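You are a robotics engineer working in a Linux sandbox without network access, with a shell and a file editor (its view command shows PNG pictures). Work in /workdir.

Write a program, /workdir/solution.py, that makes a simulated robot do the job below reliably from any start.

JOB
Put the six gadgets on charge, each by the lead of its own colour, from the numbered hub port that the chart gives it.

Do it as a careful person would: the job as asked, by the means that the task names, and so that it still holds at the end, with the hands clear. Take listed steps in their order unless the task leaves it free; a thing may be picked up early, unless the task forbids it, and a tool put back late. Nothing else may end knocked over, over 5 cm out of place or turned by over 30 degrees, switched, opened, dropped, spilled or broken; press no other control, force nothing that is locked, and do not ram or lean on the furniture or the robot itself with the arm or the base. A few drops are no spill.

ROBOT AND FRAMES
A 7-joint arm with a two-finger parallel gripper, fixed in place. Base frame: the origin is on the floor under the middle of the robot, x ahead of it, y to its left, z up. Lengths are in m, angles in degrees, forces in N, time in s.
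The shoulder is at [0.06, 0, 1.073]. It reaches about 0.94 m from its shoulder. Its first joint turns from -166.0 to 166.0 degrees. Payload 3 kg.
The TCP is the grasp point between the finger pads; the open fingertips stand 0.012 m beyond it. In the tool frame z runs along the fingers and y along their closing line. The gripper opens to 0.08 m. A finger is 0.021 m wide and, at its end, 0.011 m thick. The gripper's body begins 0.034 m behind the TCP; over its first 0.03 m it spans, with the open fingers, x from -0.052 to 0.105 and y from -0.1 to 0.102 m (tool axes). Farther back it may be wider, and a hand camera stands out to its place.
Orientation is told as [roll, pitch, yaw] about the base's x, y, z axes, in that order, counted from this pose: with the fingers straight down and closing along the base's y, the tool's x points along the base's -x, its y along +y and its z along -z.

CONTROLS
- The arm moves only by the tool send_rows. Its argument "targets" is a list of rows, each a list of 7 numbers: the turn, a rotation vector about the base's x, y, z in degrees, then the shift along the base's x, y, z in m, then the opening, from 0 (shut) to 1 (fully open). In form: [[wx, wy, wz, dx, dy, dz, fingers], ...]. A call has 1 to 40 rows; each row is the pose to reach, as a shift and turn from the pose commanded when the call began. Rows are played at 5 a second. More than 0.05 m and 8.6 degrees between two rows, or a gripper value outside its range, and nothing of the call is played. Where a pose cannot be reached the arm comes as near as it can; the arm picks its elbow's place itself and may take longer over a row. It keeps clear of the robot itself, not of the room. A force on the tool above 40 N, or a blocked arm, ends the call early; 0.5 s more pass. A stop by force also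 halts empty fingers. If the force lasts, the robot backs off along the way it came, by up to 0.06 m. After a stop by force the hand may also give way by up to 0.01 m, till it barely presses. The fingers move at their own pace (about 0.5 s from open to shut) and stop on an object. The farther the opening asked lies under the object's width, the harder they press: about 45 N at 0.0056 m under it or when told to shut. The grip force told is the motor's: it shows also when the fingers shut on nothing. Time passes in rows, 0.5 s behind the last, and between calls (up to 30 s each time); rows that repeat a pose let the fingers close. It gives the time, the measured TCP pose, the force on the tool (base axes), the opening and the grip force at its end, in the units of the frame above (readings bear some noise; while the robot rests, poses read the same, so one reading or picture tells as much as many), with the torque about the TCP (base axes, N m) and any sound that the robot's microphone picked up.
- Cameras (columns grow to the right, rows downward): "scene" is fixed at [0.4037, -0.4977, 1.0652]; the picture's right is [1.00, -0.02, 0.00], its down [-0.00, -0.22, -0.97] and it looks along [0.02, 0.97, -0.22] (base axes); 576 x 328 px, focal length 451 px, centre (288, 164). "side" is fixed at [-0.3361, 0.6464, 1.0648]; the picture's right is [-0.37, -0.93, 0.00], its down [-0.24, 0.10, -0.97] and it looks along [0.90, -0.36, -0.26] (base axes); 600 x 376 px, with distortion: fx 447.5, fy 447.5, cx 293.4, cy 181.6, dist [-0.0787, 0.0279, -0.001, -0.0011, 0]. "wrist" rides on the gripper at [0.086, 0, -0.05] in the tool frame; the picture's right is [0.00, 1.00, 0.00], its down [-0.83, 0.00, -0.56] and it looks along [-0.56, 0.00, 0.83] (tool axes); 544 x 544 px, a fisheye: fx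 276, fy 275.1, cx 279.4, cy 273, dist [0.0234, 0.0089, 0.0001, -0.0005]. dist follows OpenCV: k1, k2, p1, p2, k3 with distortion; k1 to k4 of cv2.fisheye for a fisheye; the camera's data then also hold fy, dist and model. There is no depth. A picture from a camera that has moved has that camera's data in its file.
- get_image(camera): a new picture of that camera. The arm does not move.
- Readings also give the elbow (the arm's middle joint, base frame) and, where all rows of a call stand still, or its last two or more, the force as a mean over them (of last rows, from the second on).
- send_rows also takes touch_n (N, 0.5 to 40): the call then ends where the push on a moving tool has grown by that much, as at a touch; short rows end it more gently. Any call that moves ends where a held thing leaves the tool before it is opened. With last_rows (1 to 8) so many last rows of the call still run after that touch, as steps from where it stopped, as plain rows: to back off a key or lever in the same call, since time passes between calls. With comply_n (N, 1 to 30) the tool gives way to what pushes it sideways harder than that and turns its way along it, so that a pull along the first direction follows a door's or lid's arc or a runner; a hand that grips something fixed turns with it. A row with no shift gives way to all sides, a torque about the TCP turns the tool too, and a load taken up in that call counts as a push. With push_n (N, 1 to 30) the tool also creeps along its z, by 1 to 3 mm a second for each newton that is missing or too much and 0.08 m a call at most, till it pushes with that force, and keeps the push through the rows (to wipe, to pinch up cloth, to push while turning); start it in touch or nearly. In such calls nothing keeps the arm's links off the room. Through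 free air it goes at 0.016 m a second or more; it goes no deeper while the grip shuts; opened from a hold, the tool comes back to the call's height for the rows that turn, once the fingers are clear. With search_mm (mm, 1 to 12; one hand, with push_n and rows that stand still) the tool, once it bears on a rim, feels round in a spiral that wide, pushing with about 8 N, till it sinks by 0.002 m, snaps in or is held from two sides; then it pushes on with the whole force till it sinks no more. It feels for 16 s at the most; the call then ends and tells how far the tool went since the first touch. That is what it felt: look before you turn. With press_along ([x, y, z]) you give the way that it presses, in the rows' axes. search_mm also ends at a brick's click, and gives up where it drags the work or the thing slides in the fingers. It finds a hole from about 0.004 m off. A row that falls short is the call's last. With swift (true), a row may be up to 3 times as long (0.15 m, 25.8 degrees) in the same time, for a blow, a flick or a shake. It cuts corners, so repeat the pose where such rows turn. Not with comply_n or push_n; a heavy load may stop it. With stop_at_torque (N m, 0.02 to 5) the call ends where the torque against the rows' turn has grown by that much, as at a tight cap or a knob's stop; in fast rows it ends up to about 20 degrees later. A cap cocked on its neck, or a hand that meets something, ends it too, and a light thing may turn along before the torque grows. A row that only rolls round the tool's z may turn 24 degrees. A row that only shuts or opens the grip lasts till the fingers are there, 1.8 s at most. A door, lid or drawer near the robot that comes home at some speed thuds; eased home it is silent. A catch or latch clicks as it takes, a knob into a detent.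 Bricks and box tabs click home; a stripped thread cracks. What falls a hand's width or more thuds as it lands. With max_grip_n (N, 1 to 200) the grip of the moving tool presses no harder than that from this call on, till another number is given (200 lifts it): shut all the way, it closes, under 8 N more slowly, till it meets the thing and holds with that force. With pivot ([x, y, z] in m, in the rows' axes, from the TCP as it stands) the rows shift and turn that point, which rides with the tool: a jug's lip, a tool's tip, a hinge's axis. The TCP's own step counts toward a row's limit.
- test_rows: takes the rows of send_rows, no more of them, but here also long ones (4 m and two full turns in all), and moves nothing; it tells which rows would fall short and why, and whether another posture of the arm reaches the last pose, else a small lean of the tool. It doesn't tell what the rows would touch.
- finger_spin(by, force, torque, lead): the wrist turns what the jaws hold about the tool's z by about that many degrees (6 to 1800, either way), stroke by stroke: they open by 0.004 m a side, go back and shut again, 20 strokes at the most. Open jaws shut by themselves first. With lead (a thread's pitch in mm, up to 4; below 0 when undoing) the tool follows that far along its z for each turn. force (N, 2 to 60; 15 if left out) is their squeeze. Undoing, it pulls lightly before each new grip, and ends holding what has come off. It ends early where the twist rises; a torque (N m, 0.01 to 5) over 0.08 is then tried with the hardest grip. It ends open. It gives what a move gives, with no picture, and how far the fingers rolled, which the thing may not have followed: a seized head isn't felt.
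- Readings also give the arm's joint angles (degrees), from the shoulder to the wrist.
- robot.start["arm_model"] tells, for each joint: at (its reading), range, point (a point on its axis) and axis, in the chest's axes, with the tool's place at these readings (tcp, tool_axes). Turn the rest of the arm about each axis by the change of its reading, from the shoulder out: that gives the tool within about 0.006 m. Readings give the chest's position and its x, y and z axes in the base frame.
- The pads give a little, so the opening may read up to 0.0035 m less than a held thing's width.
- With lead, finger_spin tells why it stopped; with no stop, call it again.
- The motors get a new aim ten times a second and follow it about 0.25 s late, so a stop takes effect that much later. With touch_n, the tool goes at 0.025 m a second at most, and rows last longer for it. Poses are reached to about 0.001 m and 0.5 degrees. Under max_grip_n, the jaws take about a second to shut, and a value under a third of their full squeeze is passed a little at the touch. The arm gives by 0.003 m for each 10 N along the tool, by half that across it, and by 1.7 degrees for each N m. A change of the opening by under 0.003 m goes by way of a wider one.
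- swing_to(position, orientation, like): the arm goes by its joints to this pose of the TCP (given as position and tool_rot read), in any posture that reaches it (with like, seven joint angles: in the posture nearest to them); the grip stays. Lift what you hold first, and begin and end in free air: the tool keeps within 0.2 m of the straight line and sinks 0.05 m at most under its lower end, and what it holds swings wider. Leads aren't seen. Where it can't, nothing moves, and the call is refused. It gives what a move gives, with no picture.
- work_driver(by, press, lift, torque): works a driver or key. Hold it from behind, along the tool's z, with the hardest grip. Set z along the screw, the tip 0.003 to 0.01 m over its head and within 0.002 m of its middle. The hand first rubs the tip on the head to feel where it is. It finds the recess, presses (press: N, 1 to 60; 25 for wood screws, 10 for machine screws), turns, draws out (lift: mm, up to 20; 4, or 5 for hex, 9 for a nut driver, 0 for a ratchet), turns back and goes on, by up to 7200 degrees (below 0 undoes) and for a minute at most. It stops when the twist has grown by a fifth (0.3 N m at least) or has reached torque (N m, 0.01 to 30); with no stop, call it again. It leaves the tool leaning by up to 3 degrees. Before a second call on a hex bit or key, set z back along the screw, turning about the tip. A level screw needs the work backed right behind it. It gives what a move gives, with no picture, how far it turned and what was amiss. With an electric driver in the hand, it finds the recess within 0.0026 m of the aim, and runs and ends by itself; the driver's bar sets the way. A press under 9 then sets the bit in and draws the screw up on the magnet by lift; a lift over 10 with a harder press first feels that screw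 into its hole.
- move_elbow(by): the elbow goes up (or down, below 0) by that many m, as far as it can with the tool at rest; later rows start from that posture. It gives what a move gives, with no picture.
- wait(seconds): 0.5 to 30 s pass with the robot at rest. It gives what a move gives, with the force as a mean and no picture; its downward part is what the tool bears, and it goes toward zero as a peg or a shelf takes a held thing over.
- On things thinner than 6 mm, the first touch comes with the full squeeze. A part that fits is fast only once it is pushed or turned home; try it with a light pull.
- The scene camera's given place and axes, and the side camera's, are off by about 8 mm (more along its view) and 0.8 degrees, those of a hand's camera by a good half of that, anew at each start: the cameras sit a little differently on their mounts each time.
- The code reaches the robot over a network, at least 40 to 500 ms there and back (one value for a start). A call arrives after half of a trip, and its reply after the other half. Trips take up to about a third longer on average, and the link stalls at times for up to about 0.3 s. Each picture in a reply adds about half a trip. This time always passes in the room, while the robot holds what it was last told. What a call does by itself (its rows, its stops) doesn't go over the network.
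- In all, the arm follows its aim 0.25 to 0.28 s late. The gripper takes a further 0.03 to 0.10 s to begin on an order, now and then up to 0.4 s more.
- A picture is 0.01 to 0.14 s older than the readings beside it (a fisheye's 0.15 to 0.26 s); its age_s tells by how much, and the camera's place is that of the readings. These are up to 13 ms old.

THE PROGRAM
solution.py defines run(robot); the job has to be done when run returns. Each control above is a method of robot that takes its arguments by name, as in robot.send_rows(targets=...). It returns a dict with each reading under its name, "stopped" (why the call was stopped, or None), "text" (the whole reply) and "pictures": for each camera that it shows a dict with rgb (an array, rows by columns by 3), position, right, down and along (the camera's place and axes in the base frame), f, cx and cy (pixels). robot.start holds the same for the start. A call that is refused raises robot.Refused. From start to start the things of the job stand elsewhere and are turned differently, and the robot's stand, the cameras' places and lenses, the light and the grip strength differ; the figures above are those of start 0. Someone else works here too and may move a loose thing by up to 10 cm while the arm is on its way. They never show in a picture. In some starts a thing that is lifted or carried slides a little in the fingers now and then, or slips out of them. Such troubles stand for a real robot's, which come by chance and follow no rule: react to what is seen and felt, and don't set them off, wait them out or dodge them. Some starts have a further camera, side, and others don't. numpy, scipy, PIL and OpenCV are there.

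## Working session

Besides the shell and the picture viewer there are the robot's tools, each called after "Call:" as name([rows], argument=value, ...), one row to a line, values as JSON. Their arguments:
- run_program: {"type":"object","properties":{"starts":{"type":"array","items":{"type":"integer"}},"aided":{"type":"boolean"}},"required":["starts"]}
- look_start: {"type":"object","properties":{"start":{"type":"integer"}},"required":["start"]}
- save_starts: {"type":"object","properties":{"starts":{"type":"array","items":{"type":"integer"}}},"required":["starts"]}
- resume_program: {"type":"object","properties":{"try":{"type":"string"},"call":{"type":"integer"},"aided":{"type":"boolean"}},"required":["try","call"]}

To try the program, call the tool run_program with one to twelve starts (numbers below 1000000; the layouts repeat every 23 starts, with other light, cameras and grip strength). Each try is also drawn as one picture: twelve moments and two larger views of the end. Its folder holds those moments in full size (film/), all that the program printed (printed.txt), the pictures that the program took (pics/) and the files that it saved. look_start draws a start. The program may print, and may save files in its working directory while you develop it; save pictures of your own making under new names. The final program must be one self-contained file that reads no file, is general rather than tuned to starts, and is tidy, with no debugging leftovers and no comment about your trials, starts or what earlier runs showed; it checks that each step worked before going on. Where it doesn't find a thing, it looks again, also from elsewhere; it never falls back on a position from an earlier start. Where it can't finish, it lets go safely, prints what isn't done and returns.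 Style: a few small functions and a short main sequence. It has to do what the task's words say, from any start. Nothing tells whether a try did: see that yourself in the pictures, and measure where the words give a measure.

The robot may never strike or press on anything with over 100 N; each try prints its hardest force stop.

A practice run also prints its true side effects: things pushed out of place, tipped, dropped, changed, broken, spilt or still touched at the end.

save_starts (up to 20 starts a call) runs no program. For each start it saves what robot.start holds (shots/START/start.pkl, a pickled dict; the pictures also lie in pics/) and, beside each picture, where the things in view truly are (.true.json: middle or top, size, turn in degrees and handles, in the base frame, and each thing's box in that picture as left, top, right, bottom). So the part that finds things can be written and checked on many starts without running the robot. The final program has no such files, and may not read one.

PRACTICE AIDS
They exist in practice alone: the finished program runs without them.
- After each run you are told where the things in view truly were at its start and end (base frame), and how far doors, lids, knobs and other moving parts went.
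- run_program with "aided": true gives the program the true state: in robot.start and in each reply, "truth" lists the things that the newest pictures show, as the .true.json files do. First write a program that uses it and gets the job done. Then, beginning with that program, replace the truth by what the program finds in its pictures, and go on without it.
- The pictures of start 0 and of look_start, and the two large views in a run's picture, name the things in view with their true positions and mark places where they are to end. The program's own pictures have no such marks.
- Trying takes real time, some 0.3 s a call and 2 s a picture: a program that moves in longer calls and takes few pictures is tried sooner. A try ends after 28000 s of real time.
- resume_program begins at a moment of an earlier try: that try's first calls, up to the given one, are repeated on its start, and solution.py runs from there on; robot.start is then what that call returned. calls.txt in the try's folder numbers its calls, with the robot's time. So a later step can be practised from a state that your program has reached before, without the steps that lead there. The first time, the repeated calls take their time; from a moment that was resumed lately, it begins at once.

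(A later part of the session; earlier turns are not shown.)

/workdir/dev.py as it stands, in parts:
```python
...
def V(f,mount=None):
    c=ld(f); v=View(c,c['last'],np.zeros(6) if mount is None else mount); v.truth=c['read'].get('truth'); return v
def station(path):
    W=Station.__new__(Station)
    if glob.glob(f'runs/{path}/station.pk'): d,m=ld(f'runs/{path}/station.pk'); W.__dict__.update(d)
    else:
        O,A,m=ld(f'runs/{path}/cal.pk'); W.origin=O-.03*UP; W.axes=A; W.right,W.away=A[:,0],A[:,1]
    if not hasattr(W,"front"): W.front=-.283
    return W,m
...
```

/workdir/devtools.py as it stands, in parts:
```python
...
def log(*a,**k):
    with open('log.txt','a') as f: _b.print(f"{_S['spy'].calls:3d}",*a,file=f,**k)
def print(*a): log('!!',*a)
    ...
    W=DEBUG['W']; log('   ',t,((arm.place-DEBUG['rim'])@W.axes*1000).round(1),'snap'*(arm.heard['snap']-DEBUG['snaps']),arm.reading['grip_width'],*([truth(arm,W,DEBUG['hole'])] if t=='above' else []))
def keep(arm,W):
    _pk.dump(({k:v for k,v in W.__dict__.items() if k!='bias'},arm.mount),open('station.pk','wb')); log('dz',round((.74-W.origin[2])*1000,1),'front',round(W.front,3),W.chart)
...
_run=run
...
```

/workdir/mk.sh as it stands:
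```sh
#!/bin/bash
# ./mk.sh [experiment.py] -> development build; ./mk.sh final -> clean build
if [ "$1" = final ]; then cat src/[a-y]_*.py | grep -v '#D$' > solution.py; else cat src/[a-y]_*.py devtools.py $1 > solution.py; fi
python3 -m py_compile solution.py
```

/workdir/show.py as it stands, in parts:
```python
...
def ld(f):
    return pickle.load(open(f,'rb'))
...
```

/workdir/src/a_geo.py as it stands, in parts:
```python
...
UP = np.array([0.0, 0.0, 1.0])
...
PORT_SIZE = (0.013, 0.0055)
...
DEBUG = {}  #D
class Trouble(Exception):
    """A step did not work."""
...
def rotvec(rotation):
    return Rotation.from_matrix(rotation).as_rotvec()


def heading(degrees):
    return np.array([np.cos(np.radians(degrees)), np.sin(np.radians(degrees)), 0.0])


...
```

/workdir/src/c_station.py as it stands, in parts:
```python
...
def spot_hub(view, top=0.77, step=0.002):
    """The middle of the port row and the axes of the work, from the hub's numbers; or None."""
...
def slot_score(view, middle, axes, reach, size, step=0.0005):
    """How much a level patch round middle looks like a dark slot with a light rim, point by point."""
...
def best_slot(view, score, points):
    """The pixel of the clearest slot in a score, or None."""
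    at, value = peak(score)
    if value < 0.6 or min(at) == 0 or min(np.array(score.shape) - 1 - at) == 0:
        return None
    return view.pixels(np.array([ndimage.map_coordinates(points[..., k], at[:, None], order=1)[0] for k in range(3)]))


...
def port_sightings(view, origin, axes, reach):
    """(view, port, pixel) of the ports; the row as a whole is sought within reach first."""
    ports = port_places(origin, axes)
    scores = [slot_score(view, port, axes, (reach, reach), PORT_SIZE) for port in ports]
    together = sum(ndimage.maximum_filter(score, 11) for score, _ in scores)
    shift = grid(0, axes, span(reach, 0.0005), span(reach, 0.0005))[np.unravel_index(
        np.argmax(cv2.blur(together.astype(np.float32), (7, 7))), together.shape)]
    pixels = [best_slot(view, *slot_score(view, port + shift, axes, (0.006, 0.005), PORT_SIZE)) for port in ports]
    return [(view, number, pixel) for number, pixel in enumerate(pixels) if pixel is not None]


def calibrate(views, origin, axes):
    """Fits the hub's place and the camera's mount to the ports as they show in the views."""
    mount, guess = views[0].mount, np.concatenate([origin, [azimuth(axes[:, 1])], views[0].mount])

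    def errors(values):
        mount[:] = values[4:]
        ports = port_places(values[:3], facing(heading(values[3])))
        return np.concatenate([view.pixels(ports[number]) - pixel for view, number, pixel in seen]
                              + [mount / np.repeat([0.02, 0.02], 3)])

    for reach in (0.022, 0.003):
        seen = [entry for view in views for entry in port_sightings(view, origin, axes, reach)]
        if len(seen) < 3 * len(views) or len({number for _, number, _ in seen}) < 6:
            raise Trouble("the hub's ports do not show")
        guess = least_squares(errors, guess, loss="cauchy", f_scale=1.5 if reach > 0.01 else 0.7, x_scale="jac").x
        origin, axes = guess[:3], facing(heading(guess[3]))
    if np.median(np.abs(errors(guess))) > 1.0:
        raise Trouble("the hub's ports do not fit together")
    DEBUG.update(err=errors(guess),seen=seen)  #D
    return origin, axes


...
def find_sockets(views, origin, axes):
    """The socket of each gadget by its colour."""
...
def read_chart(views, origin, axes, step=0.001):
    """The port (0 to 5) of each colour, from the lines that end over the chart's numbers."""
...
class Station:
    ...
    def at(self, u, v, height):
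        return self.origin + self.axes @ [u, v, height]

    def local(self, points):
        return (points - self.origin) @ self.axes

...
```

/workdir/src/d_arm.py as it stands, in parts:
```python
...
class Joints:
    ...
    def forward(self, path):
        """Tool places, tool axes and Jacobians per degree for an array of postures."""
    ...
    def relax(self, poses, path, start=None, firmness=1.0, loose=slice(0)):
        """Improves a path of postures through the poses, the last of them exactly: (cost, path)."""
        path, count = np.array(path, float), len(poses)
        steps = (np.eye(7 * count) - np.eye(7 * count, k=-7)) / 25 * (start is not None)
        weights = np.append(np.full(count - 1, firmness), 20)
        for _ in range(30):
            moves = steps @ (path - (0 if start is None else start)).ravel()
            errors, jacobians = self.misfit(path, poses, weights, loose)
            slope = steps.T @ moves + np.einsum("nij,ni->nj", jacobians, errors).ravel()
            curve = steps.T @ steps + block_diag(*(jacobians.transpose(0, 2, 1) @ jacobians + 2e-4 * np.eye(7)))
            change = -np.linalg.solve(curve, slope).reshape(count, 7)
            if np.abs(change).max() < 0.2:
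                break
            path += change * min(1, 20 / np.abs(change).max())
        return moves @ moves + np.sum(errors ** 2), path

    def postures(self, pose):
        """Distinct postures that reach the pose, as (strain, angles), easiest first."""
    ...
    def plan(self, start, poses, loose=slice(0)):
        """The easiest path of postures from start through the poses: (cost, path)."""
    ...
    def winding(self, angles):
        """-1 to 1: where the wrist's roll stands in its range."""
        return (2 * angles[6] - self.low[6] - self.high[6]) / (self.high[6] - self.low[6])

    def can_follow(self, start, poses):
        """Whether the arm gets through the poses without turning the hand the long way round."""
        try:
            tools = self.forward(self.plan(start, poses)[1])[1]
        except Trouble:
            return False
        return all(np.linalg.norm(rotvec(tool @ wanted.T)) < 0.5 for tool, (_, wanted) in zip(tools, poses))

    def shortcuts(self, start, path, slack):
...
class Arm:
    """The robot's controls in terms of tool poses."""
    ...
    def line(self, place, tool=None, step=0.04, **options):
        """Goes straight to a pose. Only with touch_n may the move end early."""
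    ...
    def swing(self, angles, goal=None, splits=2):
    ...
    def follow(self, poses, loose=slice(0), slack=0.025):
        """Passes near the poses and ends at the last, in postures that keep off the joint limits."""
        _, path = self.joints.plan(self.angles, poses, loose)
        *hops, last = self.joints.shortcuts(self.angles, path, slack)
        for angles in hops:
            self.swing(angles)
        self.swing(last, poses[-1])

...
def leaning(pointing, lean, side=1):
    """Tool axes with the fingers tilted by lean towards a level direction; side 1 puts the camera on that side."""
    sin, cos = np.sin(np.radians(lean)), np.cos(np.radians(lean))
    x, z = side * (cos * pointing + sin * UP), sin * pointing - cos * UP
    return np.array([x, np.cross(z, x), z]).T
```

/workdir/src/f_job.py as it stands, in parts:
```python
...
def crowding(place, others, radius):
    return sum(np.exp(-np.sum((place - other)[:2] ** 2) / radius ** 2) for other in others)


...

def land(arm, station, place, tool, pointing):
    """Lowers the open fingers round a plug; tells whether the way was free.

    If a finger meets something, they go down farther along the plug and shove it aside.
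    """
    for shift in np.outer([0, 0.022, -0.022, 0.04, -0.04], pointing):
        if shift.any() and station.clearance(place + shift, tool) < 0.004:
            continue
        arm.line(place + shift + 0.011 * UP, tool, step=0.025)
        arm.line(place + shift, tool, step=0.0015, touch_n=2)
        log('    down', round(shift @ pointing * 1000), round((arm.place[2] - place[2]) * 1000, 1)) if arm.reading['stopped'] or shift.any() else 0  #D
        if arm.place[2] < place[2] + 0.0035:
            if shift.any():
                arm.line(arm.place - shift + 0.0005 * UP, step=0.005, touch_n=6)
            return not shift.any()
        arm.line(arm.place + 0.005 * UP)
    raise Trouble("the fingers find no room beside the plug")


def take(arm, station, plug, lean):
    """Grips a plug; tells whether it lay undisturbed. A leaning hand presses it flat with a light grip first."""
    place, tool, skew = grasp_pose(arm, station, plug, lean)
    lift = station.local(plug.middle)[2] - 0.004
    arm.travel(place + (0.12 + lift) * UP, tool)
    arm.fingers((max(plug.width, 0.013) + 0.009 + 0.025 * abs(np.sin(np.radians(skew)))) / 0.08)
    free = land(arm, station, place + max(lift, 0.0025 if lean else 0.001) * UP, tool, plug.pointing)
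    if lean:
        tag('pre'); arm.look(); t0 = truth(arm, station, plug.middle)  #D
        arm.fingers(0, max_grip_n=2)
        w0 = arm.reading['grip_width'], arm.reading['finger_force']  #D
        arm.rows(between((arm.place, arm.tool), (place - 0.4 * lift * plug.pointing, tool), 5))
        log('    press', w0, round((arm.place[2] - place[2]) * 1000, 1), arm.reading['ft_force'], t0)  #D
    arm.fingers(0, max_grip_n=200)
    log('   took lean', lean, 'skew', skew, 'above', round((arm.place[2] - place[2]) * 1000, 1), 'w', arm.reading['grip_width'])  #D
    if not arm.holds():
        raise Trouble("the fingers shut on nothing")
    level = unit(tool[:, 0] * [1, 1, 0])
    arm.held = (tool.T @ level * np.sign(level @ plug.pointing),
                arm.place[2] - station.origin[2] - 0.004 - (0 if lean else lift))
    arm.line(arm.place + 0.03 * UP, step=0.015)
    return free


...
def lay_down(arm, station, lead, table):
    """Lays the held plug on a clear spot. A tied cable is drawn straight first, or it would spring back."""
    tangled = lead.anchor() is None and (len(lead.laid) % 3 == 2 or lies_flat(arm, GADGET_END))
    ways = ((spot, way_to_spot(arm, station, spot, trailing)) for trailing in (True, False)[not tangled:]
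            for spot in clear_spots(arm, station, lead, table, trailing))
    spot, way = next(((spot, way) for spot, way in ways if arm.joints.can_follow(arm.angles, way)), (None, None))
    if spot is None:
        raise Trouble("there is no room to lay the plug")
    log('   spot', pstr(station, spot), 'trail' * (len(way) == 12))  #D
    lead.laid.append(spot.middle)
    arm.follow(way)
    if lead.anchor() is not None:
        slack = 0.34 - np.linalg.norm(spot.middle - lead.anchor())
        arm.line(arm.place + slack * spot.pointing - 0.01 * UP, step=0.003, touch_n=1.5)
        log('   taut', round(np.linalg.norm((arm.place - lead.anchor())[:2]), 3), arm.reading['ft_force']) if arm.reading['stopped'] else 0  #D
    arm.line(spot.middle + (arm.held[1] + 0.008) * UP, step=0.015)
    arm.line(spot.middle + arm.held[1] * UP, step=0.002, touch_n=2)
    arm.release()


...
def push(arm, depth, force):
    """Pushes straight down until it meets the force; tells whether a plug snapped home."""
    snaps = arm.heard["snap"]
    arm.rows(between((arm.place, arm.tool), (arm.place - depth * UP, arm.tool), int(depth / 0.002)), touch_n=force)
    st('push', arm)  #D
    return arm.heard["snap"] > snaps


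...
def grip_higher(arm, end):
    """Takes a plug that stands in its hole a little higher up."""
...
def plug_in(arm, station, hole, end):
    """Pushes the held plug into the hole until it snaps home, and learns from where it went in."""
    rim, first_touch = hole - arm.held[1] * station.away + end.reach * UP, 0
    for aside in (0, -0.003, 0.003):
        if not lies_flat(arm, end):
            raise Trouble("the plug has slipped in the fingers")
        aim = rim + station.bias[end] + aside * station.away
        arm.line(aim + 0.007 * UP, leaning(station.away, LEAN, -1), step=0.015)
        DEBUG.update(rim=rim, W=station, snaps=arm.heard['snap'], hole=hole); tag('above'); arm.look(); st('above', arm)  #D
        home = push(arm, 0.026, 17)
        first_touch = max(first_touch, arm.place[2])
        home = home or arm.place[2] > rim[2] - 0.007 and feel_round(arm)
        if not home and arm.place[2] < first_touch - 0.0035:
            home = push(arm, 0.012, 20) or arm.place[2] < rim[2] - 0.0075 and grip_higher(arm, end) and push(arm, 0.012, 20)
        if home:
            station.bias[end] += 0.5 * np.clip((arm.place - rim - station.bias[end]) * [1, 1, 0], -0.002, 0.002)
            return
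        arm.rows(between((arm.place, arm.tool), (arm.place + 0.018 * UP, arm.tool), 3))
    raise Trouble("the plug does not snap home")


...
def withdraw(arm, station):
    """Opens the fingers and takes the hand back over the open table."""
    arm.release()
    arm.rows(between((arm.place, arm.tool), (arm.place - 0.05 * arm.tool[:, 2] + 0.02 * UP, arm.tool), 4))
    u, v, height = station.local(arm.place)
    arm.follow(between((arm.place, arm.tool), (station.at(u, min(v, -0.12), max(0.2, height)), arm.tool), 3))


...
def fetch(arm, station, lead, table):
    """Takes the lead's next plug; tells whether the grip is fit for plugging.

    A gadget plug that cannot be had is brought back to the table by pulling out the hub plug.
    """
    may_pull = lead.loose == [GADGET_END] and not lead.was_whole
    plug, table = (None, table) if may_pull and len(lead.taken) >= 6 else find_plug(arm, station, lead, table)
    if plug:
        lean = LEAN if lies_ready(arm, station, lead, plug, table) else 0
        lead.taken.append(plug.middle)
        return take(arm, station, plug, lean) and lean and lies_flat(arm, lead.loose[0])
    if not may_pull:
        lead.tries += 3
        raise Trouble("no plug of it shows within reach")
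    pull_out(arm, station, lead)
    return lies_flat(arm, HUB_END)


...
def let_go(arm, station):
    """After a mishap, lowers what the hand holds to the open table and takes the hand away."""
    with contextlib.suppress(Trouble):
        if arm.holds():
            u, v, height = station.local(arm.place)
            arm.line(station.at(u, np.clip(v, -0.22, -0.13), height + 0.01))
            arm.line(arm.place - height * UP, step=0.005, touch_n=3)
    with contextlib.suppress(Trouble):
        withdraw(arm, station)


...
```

```bash
cd /workdir && python3 - <<'E'
def sub(p,*pairs):
    s=open(p).read()
    for a,b in pairs:
        assert s.count(a)==1,(p,a,s.count(a)); s=s.replace(a,b)
    open(p,'w').write(s)
sub('src/c_station.py',
('''    pixels = [best_slot(view, *slot_score(view, port + shift, axes, (0.006, 0.005), PORT_SIZE)) for port in ports]
''','''    window = (0.005 + reach / 3, 0.005)
    pixels = [best_slot(view, *slot_score(view, port + shift, axes, window, PORT_SIZE)) for port in ports]
'''),
('''    for reach in (0.022, 0.003):
''','''    for reach in (0.022, 0.006, 0.003):
'''),
('''        if len(seen) < 3 * len(views) or len({number for _, number, _ in seen}) < 6:
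''','''        if len(seen) < 2 * len(views):
'''),
('''    if np.median(np.abs(errors(guess))) > 1.0:
''','''    sightings = np.bincount([number for _, number, _ in seen], minlength=6)
    if sightings.min() < 1 or sightings.mean() < 3 or np.median(np.abs(errors(guess))) > 1.0:
'''))
sub('src/d_arm.py',
('''        for _ in range(30):
            moves =''','''        change = np.inf
        for _ in range(30):
            moves ='''),
('''            slope = steps.T @ moves''','''            if np.abs(change).max() < 0.2:
                break
            slope = steps.T @ moves'''),
('''            if np.abs(change).max() < 0.2:
                break
            path += change''','''            path += change'''),
('''            tools = self.forward(self.plan(start, poses)[1])[1]
        except Trouble:
            return False
        return all(np.linalg.norm(rotvec(tool @ wanted.T)) < 0.5 for tool, (_, wanted) in zip(tools, poses))
''','''            path = self.plan(start, poses)[1]
        except Trouble:
            return False
        halfway = (np.vstack([start, path[:-1]]) + path) / 2
        tools = self.forward(np.vstack([halfway, path]))[1]
        return all(np.linalg.norm(rotvec(tool @ wanted.T)) < 0.7 for tool, (_, wanted) in zip(tools, poses * 2))
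'''))
sub('src/f_job.py',
('def land(arm, station, place, tool, pointing):','def land(arm, station, place, tool, pointing, leeway):'),
('''    """Lowers the open fingers round a plug; tells whether the way was free.
''','''    """Lowers the open fingers round a plug, to within leeway of place; tells whether the way was free.
'''),
('if arm.place[2] < place[2] + 0.0035:','if arm.place[2] < place[2] + leeway:'),
('def take(arm, station, plug, lean):','def take(arm, station, plug, lean, leeway):'),
('tool, plug.pointing)\n    if lean:','tool, plug.pointing, leeway)\n    if lean:'),
('''    arm.held = (tool.T @ level * np.sign(level @ plug.pointing),
                arm.place[2] - station.origin[2] - 0.004 - (0 if lean else lift))
''','''    arm.held = tool.T @ level * np.sign(level @ plug.pointing), arm.place[2] - plug.middle[2] + 0.0005
'''),
('''        lead.taken.append(plug.middle)
        return take(arm, station, plug, lean) and''','''        leeway = 0.0035 + 0.0012 * crowding(plug.middle, lead.taken, 0.01)
        lead.taken.append(plug.middle)
        return take(arm, station, plug, lean, leeway) and'''),
('''            home = push(arm, 0.012, 20) or arm.place[2] < rim[2] - 0.0075 and grip_higher(arm, end) and push(arm, 0.012, 20)
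''','''            home = push(arm, 0.012, 20)
        if not home and arm.place[2] - hole[2] < 0.0163:
            home = grip_higher(arm, end) and push(arm, 0.012, 20)
'''),
('''    arm.line(spot.middle + (arm.held[1] + 0.008) * UP, step=0.015)
''','''    if arm.heard["pop"] > pops:
        raise Trouble("a plug has popped out")
    arm.line(spot.middle + (arm.held[1] + 0.008) * UP, step=0.015)
'''),
('''    lead.laid.append(spot.middle)
    arm.follow(way)
''','''    lead.laid.append(spot.middle)
    pops = arm.heard["pop"]
    arm.follow(way)
'''),
('np.clip(v, -0.22, -0.13)','-0.13'),
('''            u, v, height = station.local(arm.place)
            arm.line(station.at(u, -0.13''','''            u, _, height = station.local(arm.place)
            arm.line(station.at(u, -0.13'''))
E
cat > t9.py <<'E'
import os; os.environ['OPENBLAS_NUM_THREADS']='1'
exec(open('dev.py').read())
for run in sorted(glob.glob('runs/022_*')):
  fs=sorted(glob.glob(run+'/[0-9][0-9][0-9].pkl'))
  for k in range(1,len(fs),7):
    mount=np.zeros(6); vs=[V(f,mount) for f in fs[k:k+6]]
    try:
        top,axes=spot_hub(vs[0]); top,axes=calibrate(vs,top,axes); S=find_sockets(vs[2:],top,axes)
        print(run,top.round(4),mount.round(4),len(DEBUG['seen']),np.median(np.abs(DEBUG['err'])).round(2),read_chart(vs,top,axes)==dict(blue=0,red=1,yellow=2,green=3,black=4,white=5))
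    except Trouble as t: print(run,t)
W,m=station('022_start38')
class R: start=ld('shots/15/start.pkl'); Refused=Exception
arm=Arm(R); J=arm.joints
for side in (1,-1):
    tool=leaning(W.axes@heading(-80),0,side); print(side,[(round(s,2),a.round().tolist(),round(J.winding(a),2)) for s,a in J.postures((W.at(.124,-.168,.012),tool))])
E
python3 t9.py
```

```text
runs/022_start27 [0.5938 0.4324 0.7709] [ 0.0055 -0.0032 -0.0004  0.0008  0.0055 -0.0002] 30 0.15 True
runs/022_start30 [0.5592 0.4667 0.7699] [ 0.0003  0.0023 -0.0078 -0.      0.0001 -0.0029] 30 0.1 True
runs/022_start32 [0.5939 0.4307 0.7707] [ 0.0021  0.0008  0.0007 -0.0002 -0.0021  0.0049] 30 0.09 True
runs/022_start34 [0.6656 0.4321 0.7693] [ 0.0012 -0.0043  0.009  -0.0013  0.0081 -0.0024] 29 0.12 True
runs/022_start35 [0.629  0.3956 0.7686] [ 0.0035  0.0013  0.0105 -0.0084  0.0015  0.0125] 31 0.13 True
runs/022_start37 [0.594  0.3615 0.772 ] [-0.0048  0.0007  0.0019 -0.0015 -0.0105 -0.0021] 30 0.08 True
runs/022_start38 [0.5947 0.4311 0.7691] [ 0.0001 -0.0014 -0.0078  0.0014 -0.0021  0.0045] 29 0.15 True
runs/022_start40 [0.5943 0.36   0.7719] [ 0.0014 -0.0006  0.0017  0.0012 -0.002  -0.0071] 28 0.11 True
runs/022_start41 [0.5949 0.3607 0.7688] [ 0.0019 -0.0003  0.0023 -0.0005 -0.0007  0.0011] 30 0.1 True
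runs/022_start45 [ 0.6747 -0.1658  0.7718] [ 0.0029 -0.0046  0.0103 -0.001   0.0017  0.0068] 28 0.08 True
runs/022_start45 [ 0.6751 -0.1656  0.771 ] [ 0.0031 -0.0043  0.0111  0.0003  0.0011  0.0067] 27 0.09 True
runs/022_start45 [ 0.6751 -0.1657  0.7709] [ 0.003  -0.0046  0.0114 -0.0009  0.0016  0.0065] 27 0.07 True
runs/022_start45 the gadgets' sockets do not all show
1 [(np.float64(0.01), [24.0, 35.0, -0.0, 124.0, 0.0, 21.0, -31.0], np.float64(0.09))]
-1 [(np.float64(0.29), [-14.0, 43.0, 35.0, 121.0, -49.0, 31.0, -178.0], np.float64(-0.81)), (np.float64(1.89), [87.0, 68.0, -63.0, 118.0, 80.0, 57.0, 103.0], np.float64(0.9))]
```

```bash
cd /workdir && cat > drop.py <<'E'
def experiment(robot):
    import random; rnd=random.Random(START); swing=robot.swing_to
    def swing_to(**kw):
        r=swing(**kw)
        if .006<r['grip_width']<.02 and r['finger_force']>10 and rnd.random()<.06:
            log('    DROP at',(DEBUG['Wk'].local(np.array(r['position']))*1000).round())
            robot.send_rows(targets=[[0,0,0,0,0,0,.3]]); robot.wait(seconds=.5)
            r=dict(robot.send_rows(targets=[[0,0,0,0,0,0,0]])); r['stopped']='the held thing left the tool'
        return r
    robot.swing_to=swing_to
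    _run(robot)
E
sed -i 's/^def keep(arm,W):$/def keep(arm,W):\n    DEBUG["Wk"]=W/' devtools.py && ./mk.sh drop.py
```

```text
(no output)
```

Call:
run_program(starts=[45,47,48,51,53,55,58,60,63,66], aided=true)

```text
start 45: the program ran to its end; ended at 3123 s after 1680 calls; force stops 0; side effects: none; picture: runs/023_start45/film.png
truly, at the start (base frame, m): charging lead middle [0.481, -0.226, 0.742]; hub plug middle [0.586, -0.199, 0.744], turned -89.0 degrees; gadget plug middle [0.585, -0.251, 0.744], turned -89.0 degrees; charging lead middle [0.506, 0.161, 0.742]; hub plug middle [0.608, 0.125, 0.744], turned -123.0 degrees; gadget plug middle [0.579, 0.082, 0.744], turned -123.0 degrees; charging lead middle [0.44, -0.387, 0.742]; hub plug middle [0.531, -0.327, 0.744], turned -71.0 degrees; gadget plug middle [0.547, -0.377, 0.744], turned -71.0 degrees; charging lead middle [0.412, -0.105, 0.742]; hub plug middle [0.479, -0.02, 0.744], turned -52.0 degrees; gadget plug middle [0.51, -0.061, 0.744], turned -52.0 degrees; charging lead middle [0.474, -0.091, 0.746]; hub plug middle [0.58, -0.079, 0.744], turned -98.0 degrees; gadget plug middle [0.572, -0.131, 0.744], turned -98.0 degrees; charging lead middle [0.496, -0.36, 0.747]
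truly, at the end (base frame, m): charging lead middle [0.688, 0.009, 0.823]; hub plug middle [0.675, -0.075, 0.778], turned 89.0 degrees; gadget plug middle [0.74, 0.097, 0.856], turned -91.0 degrees; charging lead middle [0.439, 0.013, 0.745]; hub plug middle [0.489, 0.143, 0.749], turned 91.0 degrees; gadget plug middle [0.533, -0.115, 0.744], turned -122.0 degrees; charging lead middle [0.682, -0.144, 0.811]; hub plug middle [0.675, -0.195, 0.778], turned 90.0 degrees; gadget plug middle [0.74, -0.113, 0.836], turned -90.0 degrees; charging lead middle [0.743, -0.173, 0.874]; hub plug middle [0.675, -0.135, 0.778], turned 90.0 degrees; gadget plug middle [0.74, -0.217, 0.856], turned -90.0 degrees; charging lead middle [0.575, -0.028, 0.762]; hub plug middle [0.503, -0.074, 0.748], turned -3.0 degrees; gadget plug middle [0.502, -0.012, 0.746], turned 103.0 degrees; charging lead middle [0.714, -0.342, 0.883]

start 47: the program ran to its end; ended at 3293 s after 2001 calls; force stops 0; side effects: none; picture: runs/023_start47/film.png
truly, at the start (base frame, m): charging lead middle [0.409, 0.28, 0.742]; hub plug middle [0.482, 0.361, 0.744], turned -57.0 degrees; gadget plug middle [0.51, 0.317, 0.744], turned -57.0 degrees; charging lead middle [0.133, 0.487, 0.742]; hub plug middle [0.213, 0.56, 0.744], turned -62.0 degrees; gadget plug middle [0.237, 0.514, 0.744], turned -62.0 degrees; charging lead middle [0.535, 0.115, 0.743]; hub plug middle [0.631, 0.169, 0.744], turned -69.0 degrees; gadget plug middle [0.639, 0.119, 0.744], turned -74.0 degrees; charging lead middle [0.285, 0.285, 0.743]; hub plug middle [0.324, 0.386, 0.744], turned -34.0 degrees; gadget plug middle [0.366, 0.356, 0.744], turned -35.0 degrees; charging lead middle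 [0.345, 0.317, 0.742]; hub plug middle [0.383, 0.418, 0.744], turned -35.0 degrees; gadget plug middle [0.426, 0.388, 0.744], turned -35.0 degrees; charging lead middle [0.515, 0.126, 0.744]
truly, at the end (base frame, m): charging lead middle [0.402, 0.563, 0.828]; hub plug middle [0.459, 0.494, 0.778], turned 135.0 degrees; gadget plug middle [0.384, 0.663, 0.856], turned -46.0 degrees; charging lead middle [0.481, 0.53, 0.881]; hub plug middle [0.417, 0.537, 0.778], turned -45.0 degrees; gadget plug middle [0.458, 0.589, 0.901], turned -46.0 degrees; charging lead middle [0.505, 0.472, 0.843]; hub plug middle [0.544, 0.41, 0.778], turned -45.0 degrees; gadget plug middle [0.532, 0.515, 0.836], turned -46.0 degrees; charging lead middle [0.52, 0.389, 0.809]; hub plug middle [0.369, 0.376, 0.747], turned -98.0 degrees; gadget plug middle [0.605, 0.441, 0.858], turned -45.0 degrees; charging lead middle [0.359, 0.302, 0.745]; hub plug middle [0.317, 0.431, 0.748], turned -106.0 degrees; gadget plug middle [0.497, 0.228, 0.744], turned -110.0 degrees; charging lead middle [0.657, 0.313, 0.89]

start 48: the program ran to its end; ended at 857 s after 517 calls; force stops 0; side effects: none; picture: runs/023_start48/film.png
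truly, at the start (base frame, m): charging lead middle [0.43, 0.207, 0.742]; hub plug middle [0.509, 0.281, 0.744], turned -61.0 degrees; gadget plug middle [0.534, 0.235, 0.744], turned -61.0 degrees; charging lead middle [0.156, 0.471, 0.742]; hub plug middle [0.256, 0.513, 0.744], turned -81.0 degrees; gadget plug middle [0.263, 0.461, 0.744], turned -81.0 degrees; charging lead middle [0.604, 0.109, 0.742]; hub plug middle [0.666, 0.197, 0.744], turned -49.0 degrees; gadget plug middle [0.699, 0.157, 0.744], turned -49.0 degrees; charging lead middle [0.252, 0.34, 0.742]; hub plug middle [0.312, 0.443, 0.744], turned -34.0 degrees; gadget plug middle [0.329, 0.392, 0.744], turned -34.0 degrees; charging lead middle [0.355, 0.298, 0.742]; hub plug middle [0.432, 0.371, 0.744], turned -59.0 degrees; gadget plug middle [0.458, 0.329, 0.744], turned -65.0 degrees; charging lead middle [0.504, 0.081, 0.742]
truly, at the end (base frame, m): charging lead middle [0.456, 0.574, 0.854]; hub plug middle [0.495, 0.46, 0.778], turned 136.0 degrees; gadget plug middle [0.419, 0.627, 0.857], turned 135.0 degrees; charging lead middle [0.467, 0.584, 0.865]; hub plug middle [0.453, 0.502, 0.778], turned 135.0 degrees; gadget plug middle [0.493, 0.553, 0.901], turned 135.0 degrees; charging lead middle [0.622, 0.423, 0.86]; hub plug middle [0.58, 0.375, 0.778], turned 135.0 degrees; gadget plug middle [0.567, 0.479, 0.836], turned -45.0 degrees; charging lead middle [0.575, 0.459, 0.869]; hub plug middle [0.537, 0.417, 0.777], turned 136.0 degrees; gadget plug middle [0.641, 0.405, 0.856], turned 136.0 degrees; charging lead middle [0.656, 0.35, 0.842]; hub plug middle [0.665, 0.29, 0.778], turned 136.0 degrees; gadget plug middle [0.716, 0.33, 0.853], turned 136.0 degrees; charging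 lead middle [0.683, 0.285, 0.861]

start 51: the program ran to its end; ended at 1348 s after 725 calls; force stops 0; side effects: none; picture: runs/023_start51/film.png
truly, at the start (base frame, m): charging lead middle [0.549, 0.151, 0.742]; hub plug middle [0.591, 0.25, 0.744], turned -37.0 degrees; gadget plug middle [0.632, 0.219, 0.744], turned -37.0 degrees; charging lead middle [0.248, 0.38, 0.742]; hub plug middle [0.34, 0.437, 0.744], turned -72.0 degrees; gadget plug middle [0.355, 0.388, 0.744], turned -72.0 degrees; charging lead middle [0.804, 0.025, 0.742]; hub plug middle [0.834, 0.129, 0.744], turned -30.0 degrees; gadget plug middle [0.878, 0.102, 0.744], turned -30.0 degrees; charging lead middle [0.391, 0.368, 0.742]; hub plug middle [0.477, 0.436, 0.744], turned -69.0 degrees; gadget plug middle [0.495, 0.387, 0.744], turned -69.0 degrees; charging lead middle [0.474, 0.23, 0.742]; hub plug middle [0.512, 0.332, 0.744], turned -34.0 degrees; gadget plug middle [0.554, 0.302, 0.744], turned -34.0 degrees; charging lead middle [0.625, 0.082, 0.742]
truly, at the end (base frame, m): charging lead middle [0.578, 0.502, 0.88]; hub plug middle [0.601, 0.424, 0.778], turned 134.0 degrees; gadget plug middle [0.525, 0.592, 0.856], turned 135.0 degrees; charging lead middle [0.552, 0.547, 0.875]; hub plug middle [0.559, 0.467, 0.778], turned 136.0 degrees; gadget plug middle [0.599, 0.518, 0.901], turned 136.0 degrees; charging lead middle [0.65, 0.367, 0.816]; hub plug middle [0.686, 0.339, 0.778], turned 135.0 degrees; gadget plug middle [0.673, 0.444, 0.836], turned -46.0 degrees; charging lead middle [0.697, 0.427, 0.86]; hub plug middle [0.644, 0.382, 0.778], turned 135.0 degrees; gadget plug middle [0.748, 0.37, 0.856], turned 135.0 degrees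; charging lead middle [0.805, 0.312, 0.867]; hub plug middle [0.77, 0.255, 0.778], turned 135.0 degrees; gadget plug middle [0.822, 0.295, 0.851], turned -45.0 degrees; charging lead middle [0.822, 0.264, 0.878]

start 53: the program ran to its end; ended at 1277 s after 758 calls; force stops 0; side effects: none; picture: runs/023_start53/film.png
truly, at the start (base frame, m): charging lead middle [0.43, 0.279, 0.742]; hub plug middle [0.493, 0.368, 0.744], turned -50.0 degrees; gadget plug middle [0.526, 0.328, 0.744], turned -50.0 degrees; charging lead middle [0.183, 0.521, 0.743]; hub plug middle [0.283, 0.577, 0.744], turned -75.0 degrees; gadget plug middle [0.29, 0.496, 0.744], turned -87.0 degrees; charging lead middle [0.528, 0.131, 0.742]; hub plug middle [0.551, 0.237, 0.744], turned -26.0 degrees; gadget plug middle [0.597, 0.213, 0.744], turned -26.0 degrees; charging lead middle [0.28, 0.508, 0.742]; hub plug middle [0.362, 0.576, 0.744], turned -71.0 degrees; gadget plug middle [0.387, 0.531, 0.744], turned -63.0 degrees; charging lead middle [0.376, 0.368, 0.742]; hub plug middle [0.432, 0.461, 0.744], turned -45.0 degrees; gadget plug middle [0.468, 0.424, 0.744], turned -45.0 degrees; charging lead middle [0.609, 0.183, 0.743]
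truly, at the end (base frame, m): charging lead middle [0.463, 0.592, 0.89]; hub plug middle [0.495, 0.53, 0.778], turned 134.0 degrees; gadget plug middle [0.418, 0.699, 0.856], turned -45.0 degrees; charging lead middle [0.486, 0.647, 0.877]; hub plug middle [0.452, 0.573, 0.778], turned 135.0 degrees; gadget plug middle [0.492, 0.624, 0.902], turned 135.0 degrees; charging lead middle [0.62, 0.496, 0.877]; hub plug middle [0.58, 0.445, 0.778], turned 134.0 degrees; gadget plug middle [0.567, 0.55, 0.836], turned -45.0 degrees; charging lead middle [0.585, 0.533, 0.86]; hub plug middle [0.537, 0.488, 0.777], turned 136.0 degrees; gadget plug middle [0.641, 0.476, 0.857], turned 136.0 degrees; charging lead middle [0.657, 0.417, 0.836]; hub plug middle [0.664, 0.36, 0.778], turned 135.0 degrees; gadget plug middle [0.715, 0.401, 0.852], turned 136.0 degrees; charging lead middle [0.713, 0.365, 0.865]

start 55: the program ran to its end; ended at 1217 s after 672 calls; force stops 0; side effects: none; picture: runs/023_start55/film.png
truly, at the start (base frame, m): charging lead middle [0.499, 0.236, 0.742]; hub plug middle [0.554, 0.33, 0.744], turned -44.0 degrees; gadget plug middle [0.59, 0.293, 0.744], turned -44.0 degrees; charging lead middle [0.25, 0.509, 0.742]; hub plug middle [0.321, 0.595, 0.744], turned -48.0 degrees; gadget plug middle [0.346, 0.55, 0.744], turned -49.0 degrees; charging lead middle [0.653, 0.13, 0.742]; hub plug middle [0.727, 0.209, 0.744], turned -57.0 degrees; gadget plug middle [0.755, 0.165, 0.744], turned -57.0 degrees; charging lead middle [0.301, 0.435, 0.742]; hub plug middle [0.38, 0.508, 0.744], turned -59.0 degrees; gadget plug middle [0.405, 0.463, 0.744], turned -62.0 degrees; charging lead middle [0.418, 0.326,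 0.742]; hub plug middle [0.457, 0.427, 0.744], turned -35.0 degrees; gadget plug middle [0.499, 0.397, 0.744], turned -35.0 degrees; charging lead middle [0.551, 0.117, 0.742]
truly, at the end (base frame, m): charging lead middle [0.496, 0.551, 0.887]; hub plug middle [0.53, 0.495, 0.778], turned 134.0 degrees; gadget plug middle [0.455, 0.663, 0.856], turned -45.0 degrees; charging lead middle [0.514, 0.62, 0.873]; hub plug middle [0.488, 0.537, 0.778], turned 135.0 degrees; gadget plug middle [0.529, 0.589, 0.901], turned 135.0 degrees; charging lead middle [0.607, 0.423, 0.855]; hub plug middle [0.615, 0.41, 0.778], turned 135.0 degrees; gadget plug middle [0.602, 0.515, 0.837], turned -46.0 degrees; charging lead middle [0.624, 0.497, 0.859]; hub plug middle [0.573, 0.452, 0.777], turned 135.0 degrees; gadget plug middle [0.677, 0.44, 0.858], turned 135.0 degrees; charging lead middle [0.707, 0.327, 0.823]; hub plug middle [0.7, 0.325, 0.778], turned 135.0 degrees; gadget plug middle [0.751, 0.366, 0.851], turned -46.0 degrees; charging lead middle [0.725, 0.306, 0.886]

start 58: the program ran to its end; ended at 2597 s after 1231 calls; force stops 0; side effects: none; picture: runs/023_start58/film.png
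truly, at the start (base frame, m): charging lead middle [0.488, 0.211, 0.742]; hub plug middle [0.551, 0.299, 0.744], turned -50.0 degrees; gadget plug middle [0.584, 0.259, 0.744], turned -50.0 degrees; charging lead middle [0.321, 0.358, 0.742]; hub plug middle [0.321, 0.467, 0.744], turned -14.0 degrees; gadget plug middle [0.372, 0.453, 0.744], turned -14.0 degrees; charging lead middle [0.678, 0.01, 0.742]; hub plug middle [0.681, 0.118, 0.744], turned -16.0 degrees; gadget plug middle [0.73, 0.104, 0.744], turned -15.0 degrees; charging lead middle [0.406, 0.346, 0.742]; hub plug middle [0.45, 0.452, 0.744], turned -32.0 degrees; gadget plug middle [0.487, 0.406, 0.744], turned -33.0 degrees; charging lead middle [0.442, 0.27, 0.742]; hub plug middle [0.496, 0.359, 0.744], turned -43.0 degrees; gadget plug middle [0.533, 0.332, 0.744], turned -49.0 degrees; charging lead middle [0.639, 0.137, 0.742]
truly, at the end (base frame, m): charging lead middle [0.501, 0.539, 0.831]; hub plug middle [0.565, 0.459, 0.778], turned -45.0 degrees; gadget plug middle [0.49, 0.627, 0.856], turned -45.0 degrees; charging lead middle [0.585, 0.511, 0.885]; hub plug middle [0.523, 0.502, 0.778], turned 135.0 degrees; gadget plug middle [0.563, 0.553, 0.901], turned -46.0 degrees; charging lead middle [0.628, 0.392, 0.815]; hub plug middle [0.65, 0.374, 0.778], turned 135.0 degrees; gadget plug middle [0.638, 0.478, 0.836], turned -47.0 degrees; charging lead middle [0.64, 0.397, 0.897]; hub plug middle [0.608, 0.417, 0.778], turned 134.0 degrees; gadget plug middle [0.712, 0.404, 0.856], turned -44.0 degrees; charging lead middle [0.763, 0.351, 0.871]; hub plug middle [0.735, 0.29, 0.778], turned 135.0 degrees; gadget plug middle [0.786, 0.33, 0.851], turned -45.0 degrees; charging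 lead middle [0.422, 0.347, 0.743]

start 60: the program ran to its end; ended at 1610 s after 782 calls; force stops 0; side effects: none; picture: runs/023_start60/film.png
truly, at the start (base frame, m): charging lead middle [0.506, 0.199, 0.742]; hub plug middle [0.551, 0.297, 0.744], turned -39.0 degrees; gadget plug middle [0.592, 0.264, 0.744], turned -39.0 degrees; charging lead middle [0.27, 0.422, 0.743]; hub plug middle [0.337, 0.514, 0.744], turned -44.0 degrees; gadget plug middle [0.351, 0.476, 0.744], turned -36.0 degrees; charging lead middle [0.576, -0.032, 0.741]; hub plug middle [0.616, 0.068, 0.744], turned -36.0 degrees; gadget plug middle [0.658, 0.037, 0.744], turned -36.0 degrees; charging lead middle [0.318, 0.383, 0.743]; hub plug middle [0.407, 0.445, 0.744], turned -68.0 degrees; gadget plug middle [0.425, 0.396, 0.744], turned -69.0 degrees; charging lead middle [0.397, 0.233, 0.742]; hub plug middle [0.433, 0.335, 0.744], turned -33.0 degrees; gadget plug middle [0.476, 0.306, 0.744], turned -33.0 degrees; charging lead middle [0.438, 0.097, 0.74]
truly, at the end (base frame, m): charging lead middle [0.526, 0.508, 0.882]; hub plug middle [0.531, 0.424, 0.778], turned -45.0 degrees; gadget plug middle [0.455, 0.594, 0.856], turned -45.0 degrees; charging lead middle [0.543, 0.48, 0.866]; hub plug middle [0.488, 0.467, 0.778], turned -45.0 degrees; gadget plug middle [0.529, 0.518, 0.901], turned 135.0 degrees; charging lead middle [0.609, 0.366, 0.869]; hub plug middle [0.616, 0.339, 0.778], turned -45.0 degrees; gadget plug middle [0.602, 0.444, 0.837], turned 135.0 degrees; charging lead middle [0.617, 0.358, 0.821]; hub plug middle [0.573, 0.381, 0.778], turned 135.0 degrees; gadget plug middle [0.677, 0.369, 0.857], turned 136.0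 degrees; charging lead middle [0.723, 0.31, 0.883]; hub plug middle [0.7, 0.254, 0.778], turned 135.0 degrees; gadget plug middle [0.751, 0.295, 0.852], turned -44.0 degrees; charging lead middle [0.75, 0.275, 0.875]

start 63: the program ran to its end; ended at 977 s after 550 calls; force stops 0; side effects: none; picture: runs/023_start63/film.png
truly, at the start (base frame, m): charging lead middle [0.481, 0.173, 0.742]; hub plug middle [0.531, 0.269, 0.744], turned -41.0 degrees; gadget plug middle [0.569, 0.234, 0.744], turned -41.0 degrees; charging lead middle [0.2, 0.397, 0.742]; hub plug middle [0.294, 0.451, 0.744], turned -74.0 degrees; gadget plug middle [0.308, 0.401, 0.744], turned -74.0 degrees; charging lead middle [0.611, -0.013, 0.742]; hub plug middle [0.664, 0.084, 0.744], turned -40.0 degrees; gadget plug middle [0.697, 0.045, 0.744], turned -45.0 degrees; charging lead middle [0.379, 0.299, 0.742]; hub plug middle [0.402, 0.405, 0.744], turned -26.0 degrees; gadget plug middle [0.448, 0.382, 0.744], turned -26.0 degrees; charging lead middle [0.441, 0.235, 0.742]; hub plug middle [0.473, 0.338, 0.744], turned -31.0 degrees; gadget plug middle [0.517, 0.311, 0.744], turned -31.0 degrees; charging lead middle [0.576, 0.097, 0.742]
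truly, at the end (base frame, m): charging lead middle [0.517, 0.505, 0.881]; hub plug middle [0.53, 0.424, 0.778], turned 134.0 degrees; gadget plug middle [0.456, 0.593, 0.856], turned -45.0 degrees; charging lead middle [0.501, 0.548, 0.868]; hub plug middle [0.488, 0.467, 0.778], turned 136.0 degrees; gadget plug middle [0.529, 0.518, 0.901], turned 137.0 degrees; charging lead middle [0.605, 0.349, 0.849]; hub plug middle [0.615, 0.339, 0.778], turned 135.0 degrees; gadget plug middle [0.602, 0.443, 0.836], turned -45.0 degrees; charging lead middle [0.627, 0.361, 0.894]; hub plug middle [0.573, 0.382, 0.778], turned 135.0 degrees; gadget plug middle [0.677, 0.369, 0.856], turned -44.0 degrees; charging lead middle [0.722, 0.315, 0.879]; hub plug middle [0.7, 0.255, 0.778], turned 135.0 degrees; gadget plug middle [0.751, 0.294, 0.851], turned -44.0 degrees; charging lead middle [0.767, 0.252, 0.859]

start 66: the program ran to its end; ended at 1950 s after 987 calls; force stops 1, the hardest at 40 N; side effects: none; picture: runs/023_start66/film.png
truly, at the start (base frame, m): charging lead middle [0.546, 0.118, 0.742]; hub plug middle [0.589, 0.217, 0.744], turned -37.0 degrees; gadget plug middle [0.63, 0.185, 0.744], turned -37.0 degrees; charging lead middle [0.323, 0.438, 0.742]; hub plug middle [0.404, 0.509, 0.744], turned -62.0 degrees; gadget plug middle [0.428, 0.463, 0.744], turned -62.0 degrees; charging lead middle [0.607, -0.052, 0.742]; hub plug middle [0.666, 0.038, 0.744], turned -47.0 degrees; gadget plug middle [0.701, 0.0, 0.744], turned -47.0 degrees; charging lead middle [0.383, 0.216, 0.742]; hub plug middle [0.397, 0.323, 0.744], turned -21.0 degrees; gadget plug middle [0.445, 0.304, 0.744], turned -21.0 degrees; charging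 lead middle [0.478, 0.227, 0.742]; hub plug middle [0.542, 0.315, 0.744], turned -50.0 degrees; gadget plug middle [0.575, 0.275, 0.744], turned -50.0 degrees; charging lead middle [0.591, 0.062, 0.742]
truly, at the end (base frame, m): charging lead middle [0.543, 0.458, 0.884]; hub plug middle [0.565, 0.389, 0.779], turned 135.0 degrees; gadget plug middle [0.489, 0.557, 0.856], turned -46.0 degrees; charging lead middle [0.536, 0.512, 0.871]; hub plug middle [0.523, 0.431, 0.778], turned 135.0 degrees; gadget plug middle [0.564, 0.483, 0.901], turned 135.0 degrees; charging lead middle [0.68, 0.389, 0.866]; hub plug middle [0.65, 0.304, 0.778], turned 135.0 degrees; gadget plug middle [0.639, 0.408, 0.836], turned -45.0 degrees; charging lead middle [0.609, 0.34, 0.863]; hub plug middle [0.608, 0.346, 0.778], turned -46.0 degrees; gadget plug middle [0.713, 0.333, 0.856], turned 135.0 degrees; charging lead middle [0.802, 0.261, 0.863]; hub plug middle [0.736, 0.219, 0.778], turned 135.0 degrees; gadget plug middle [0.786, 0.26, 0.851], turned -45.0 degrees; charging lead middle [0.757, 0.235, 0.9]
```

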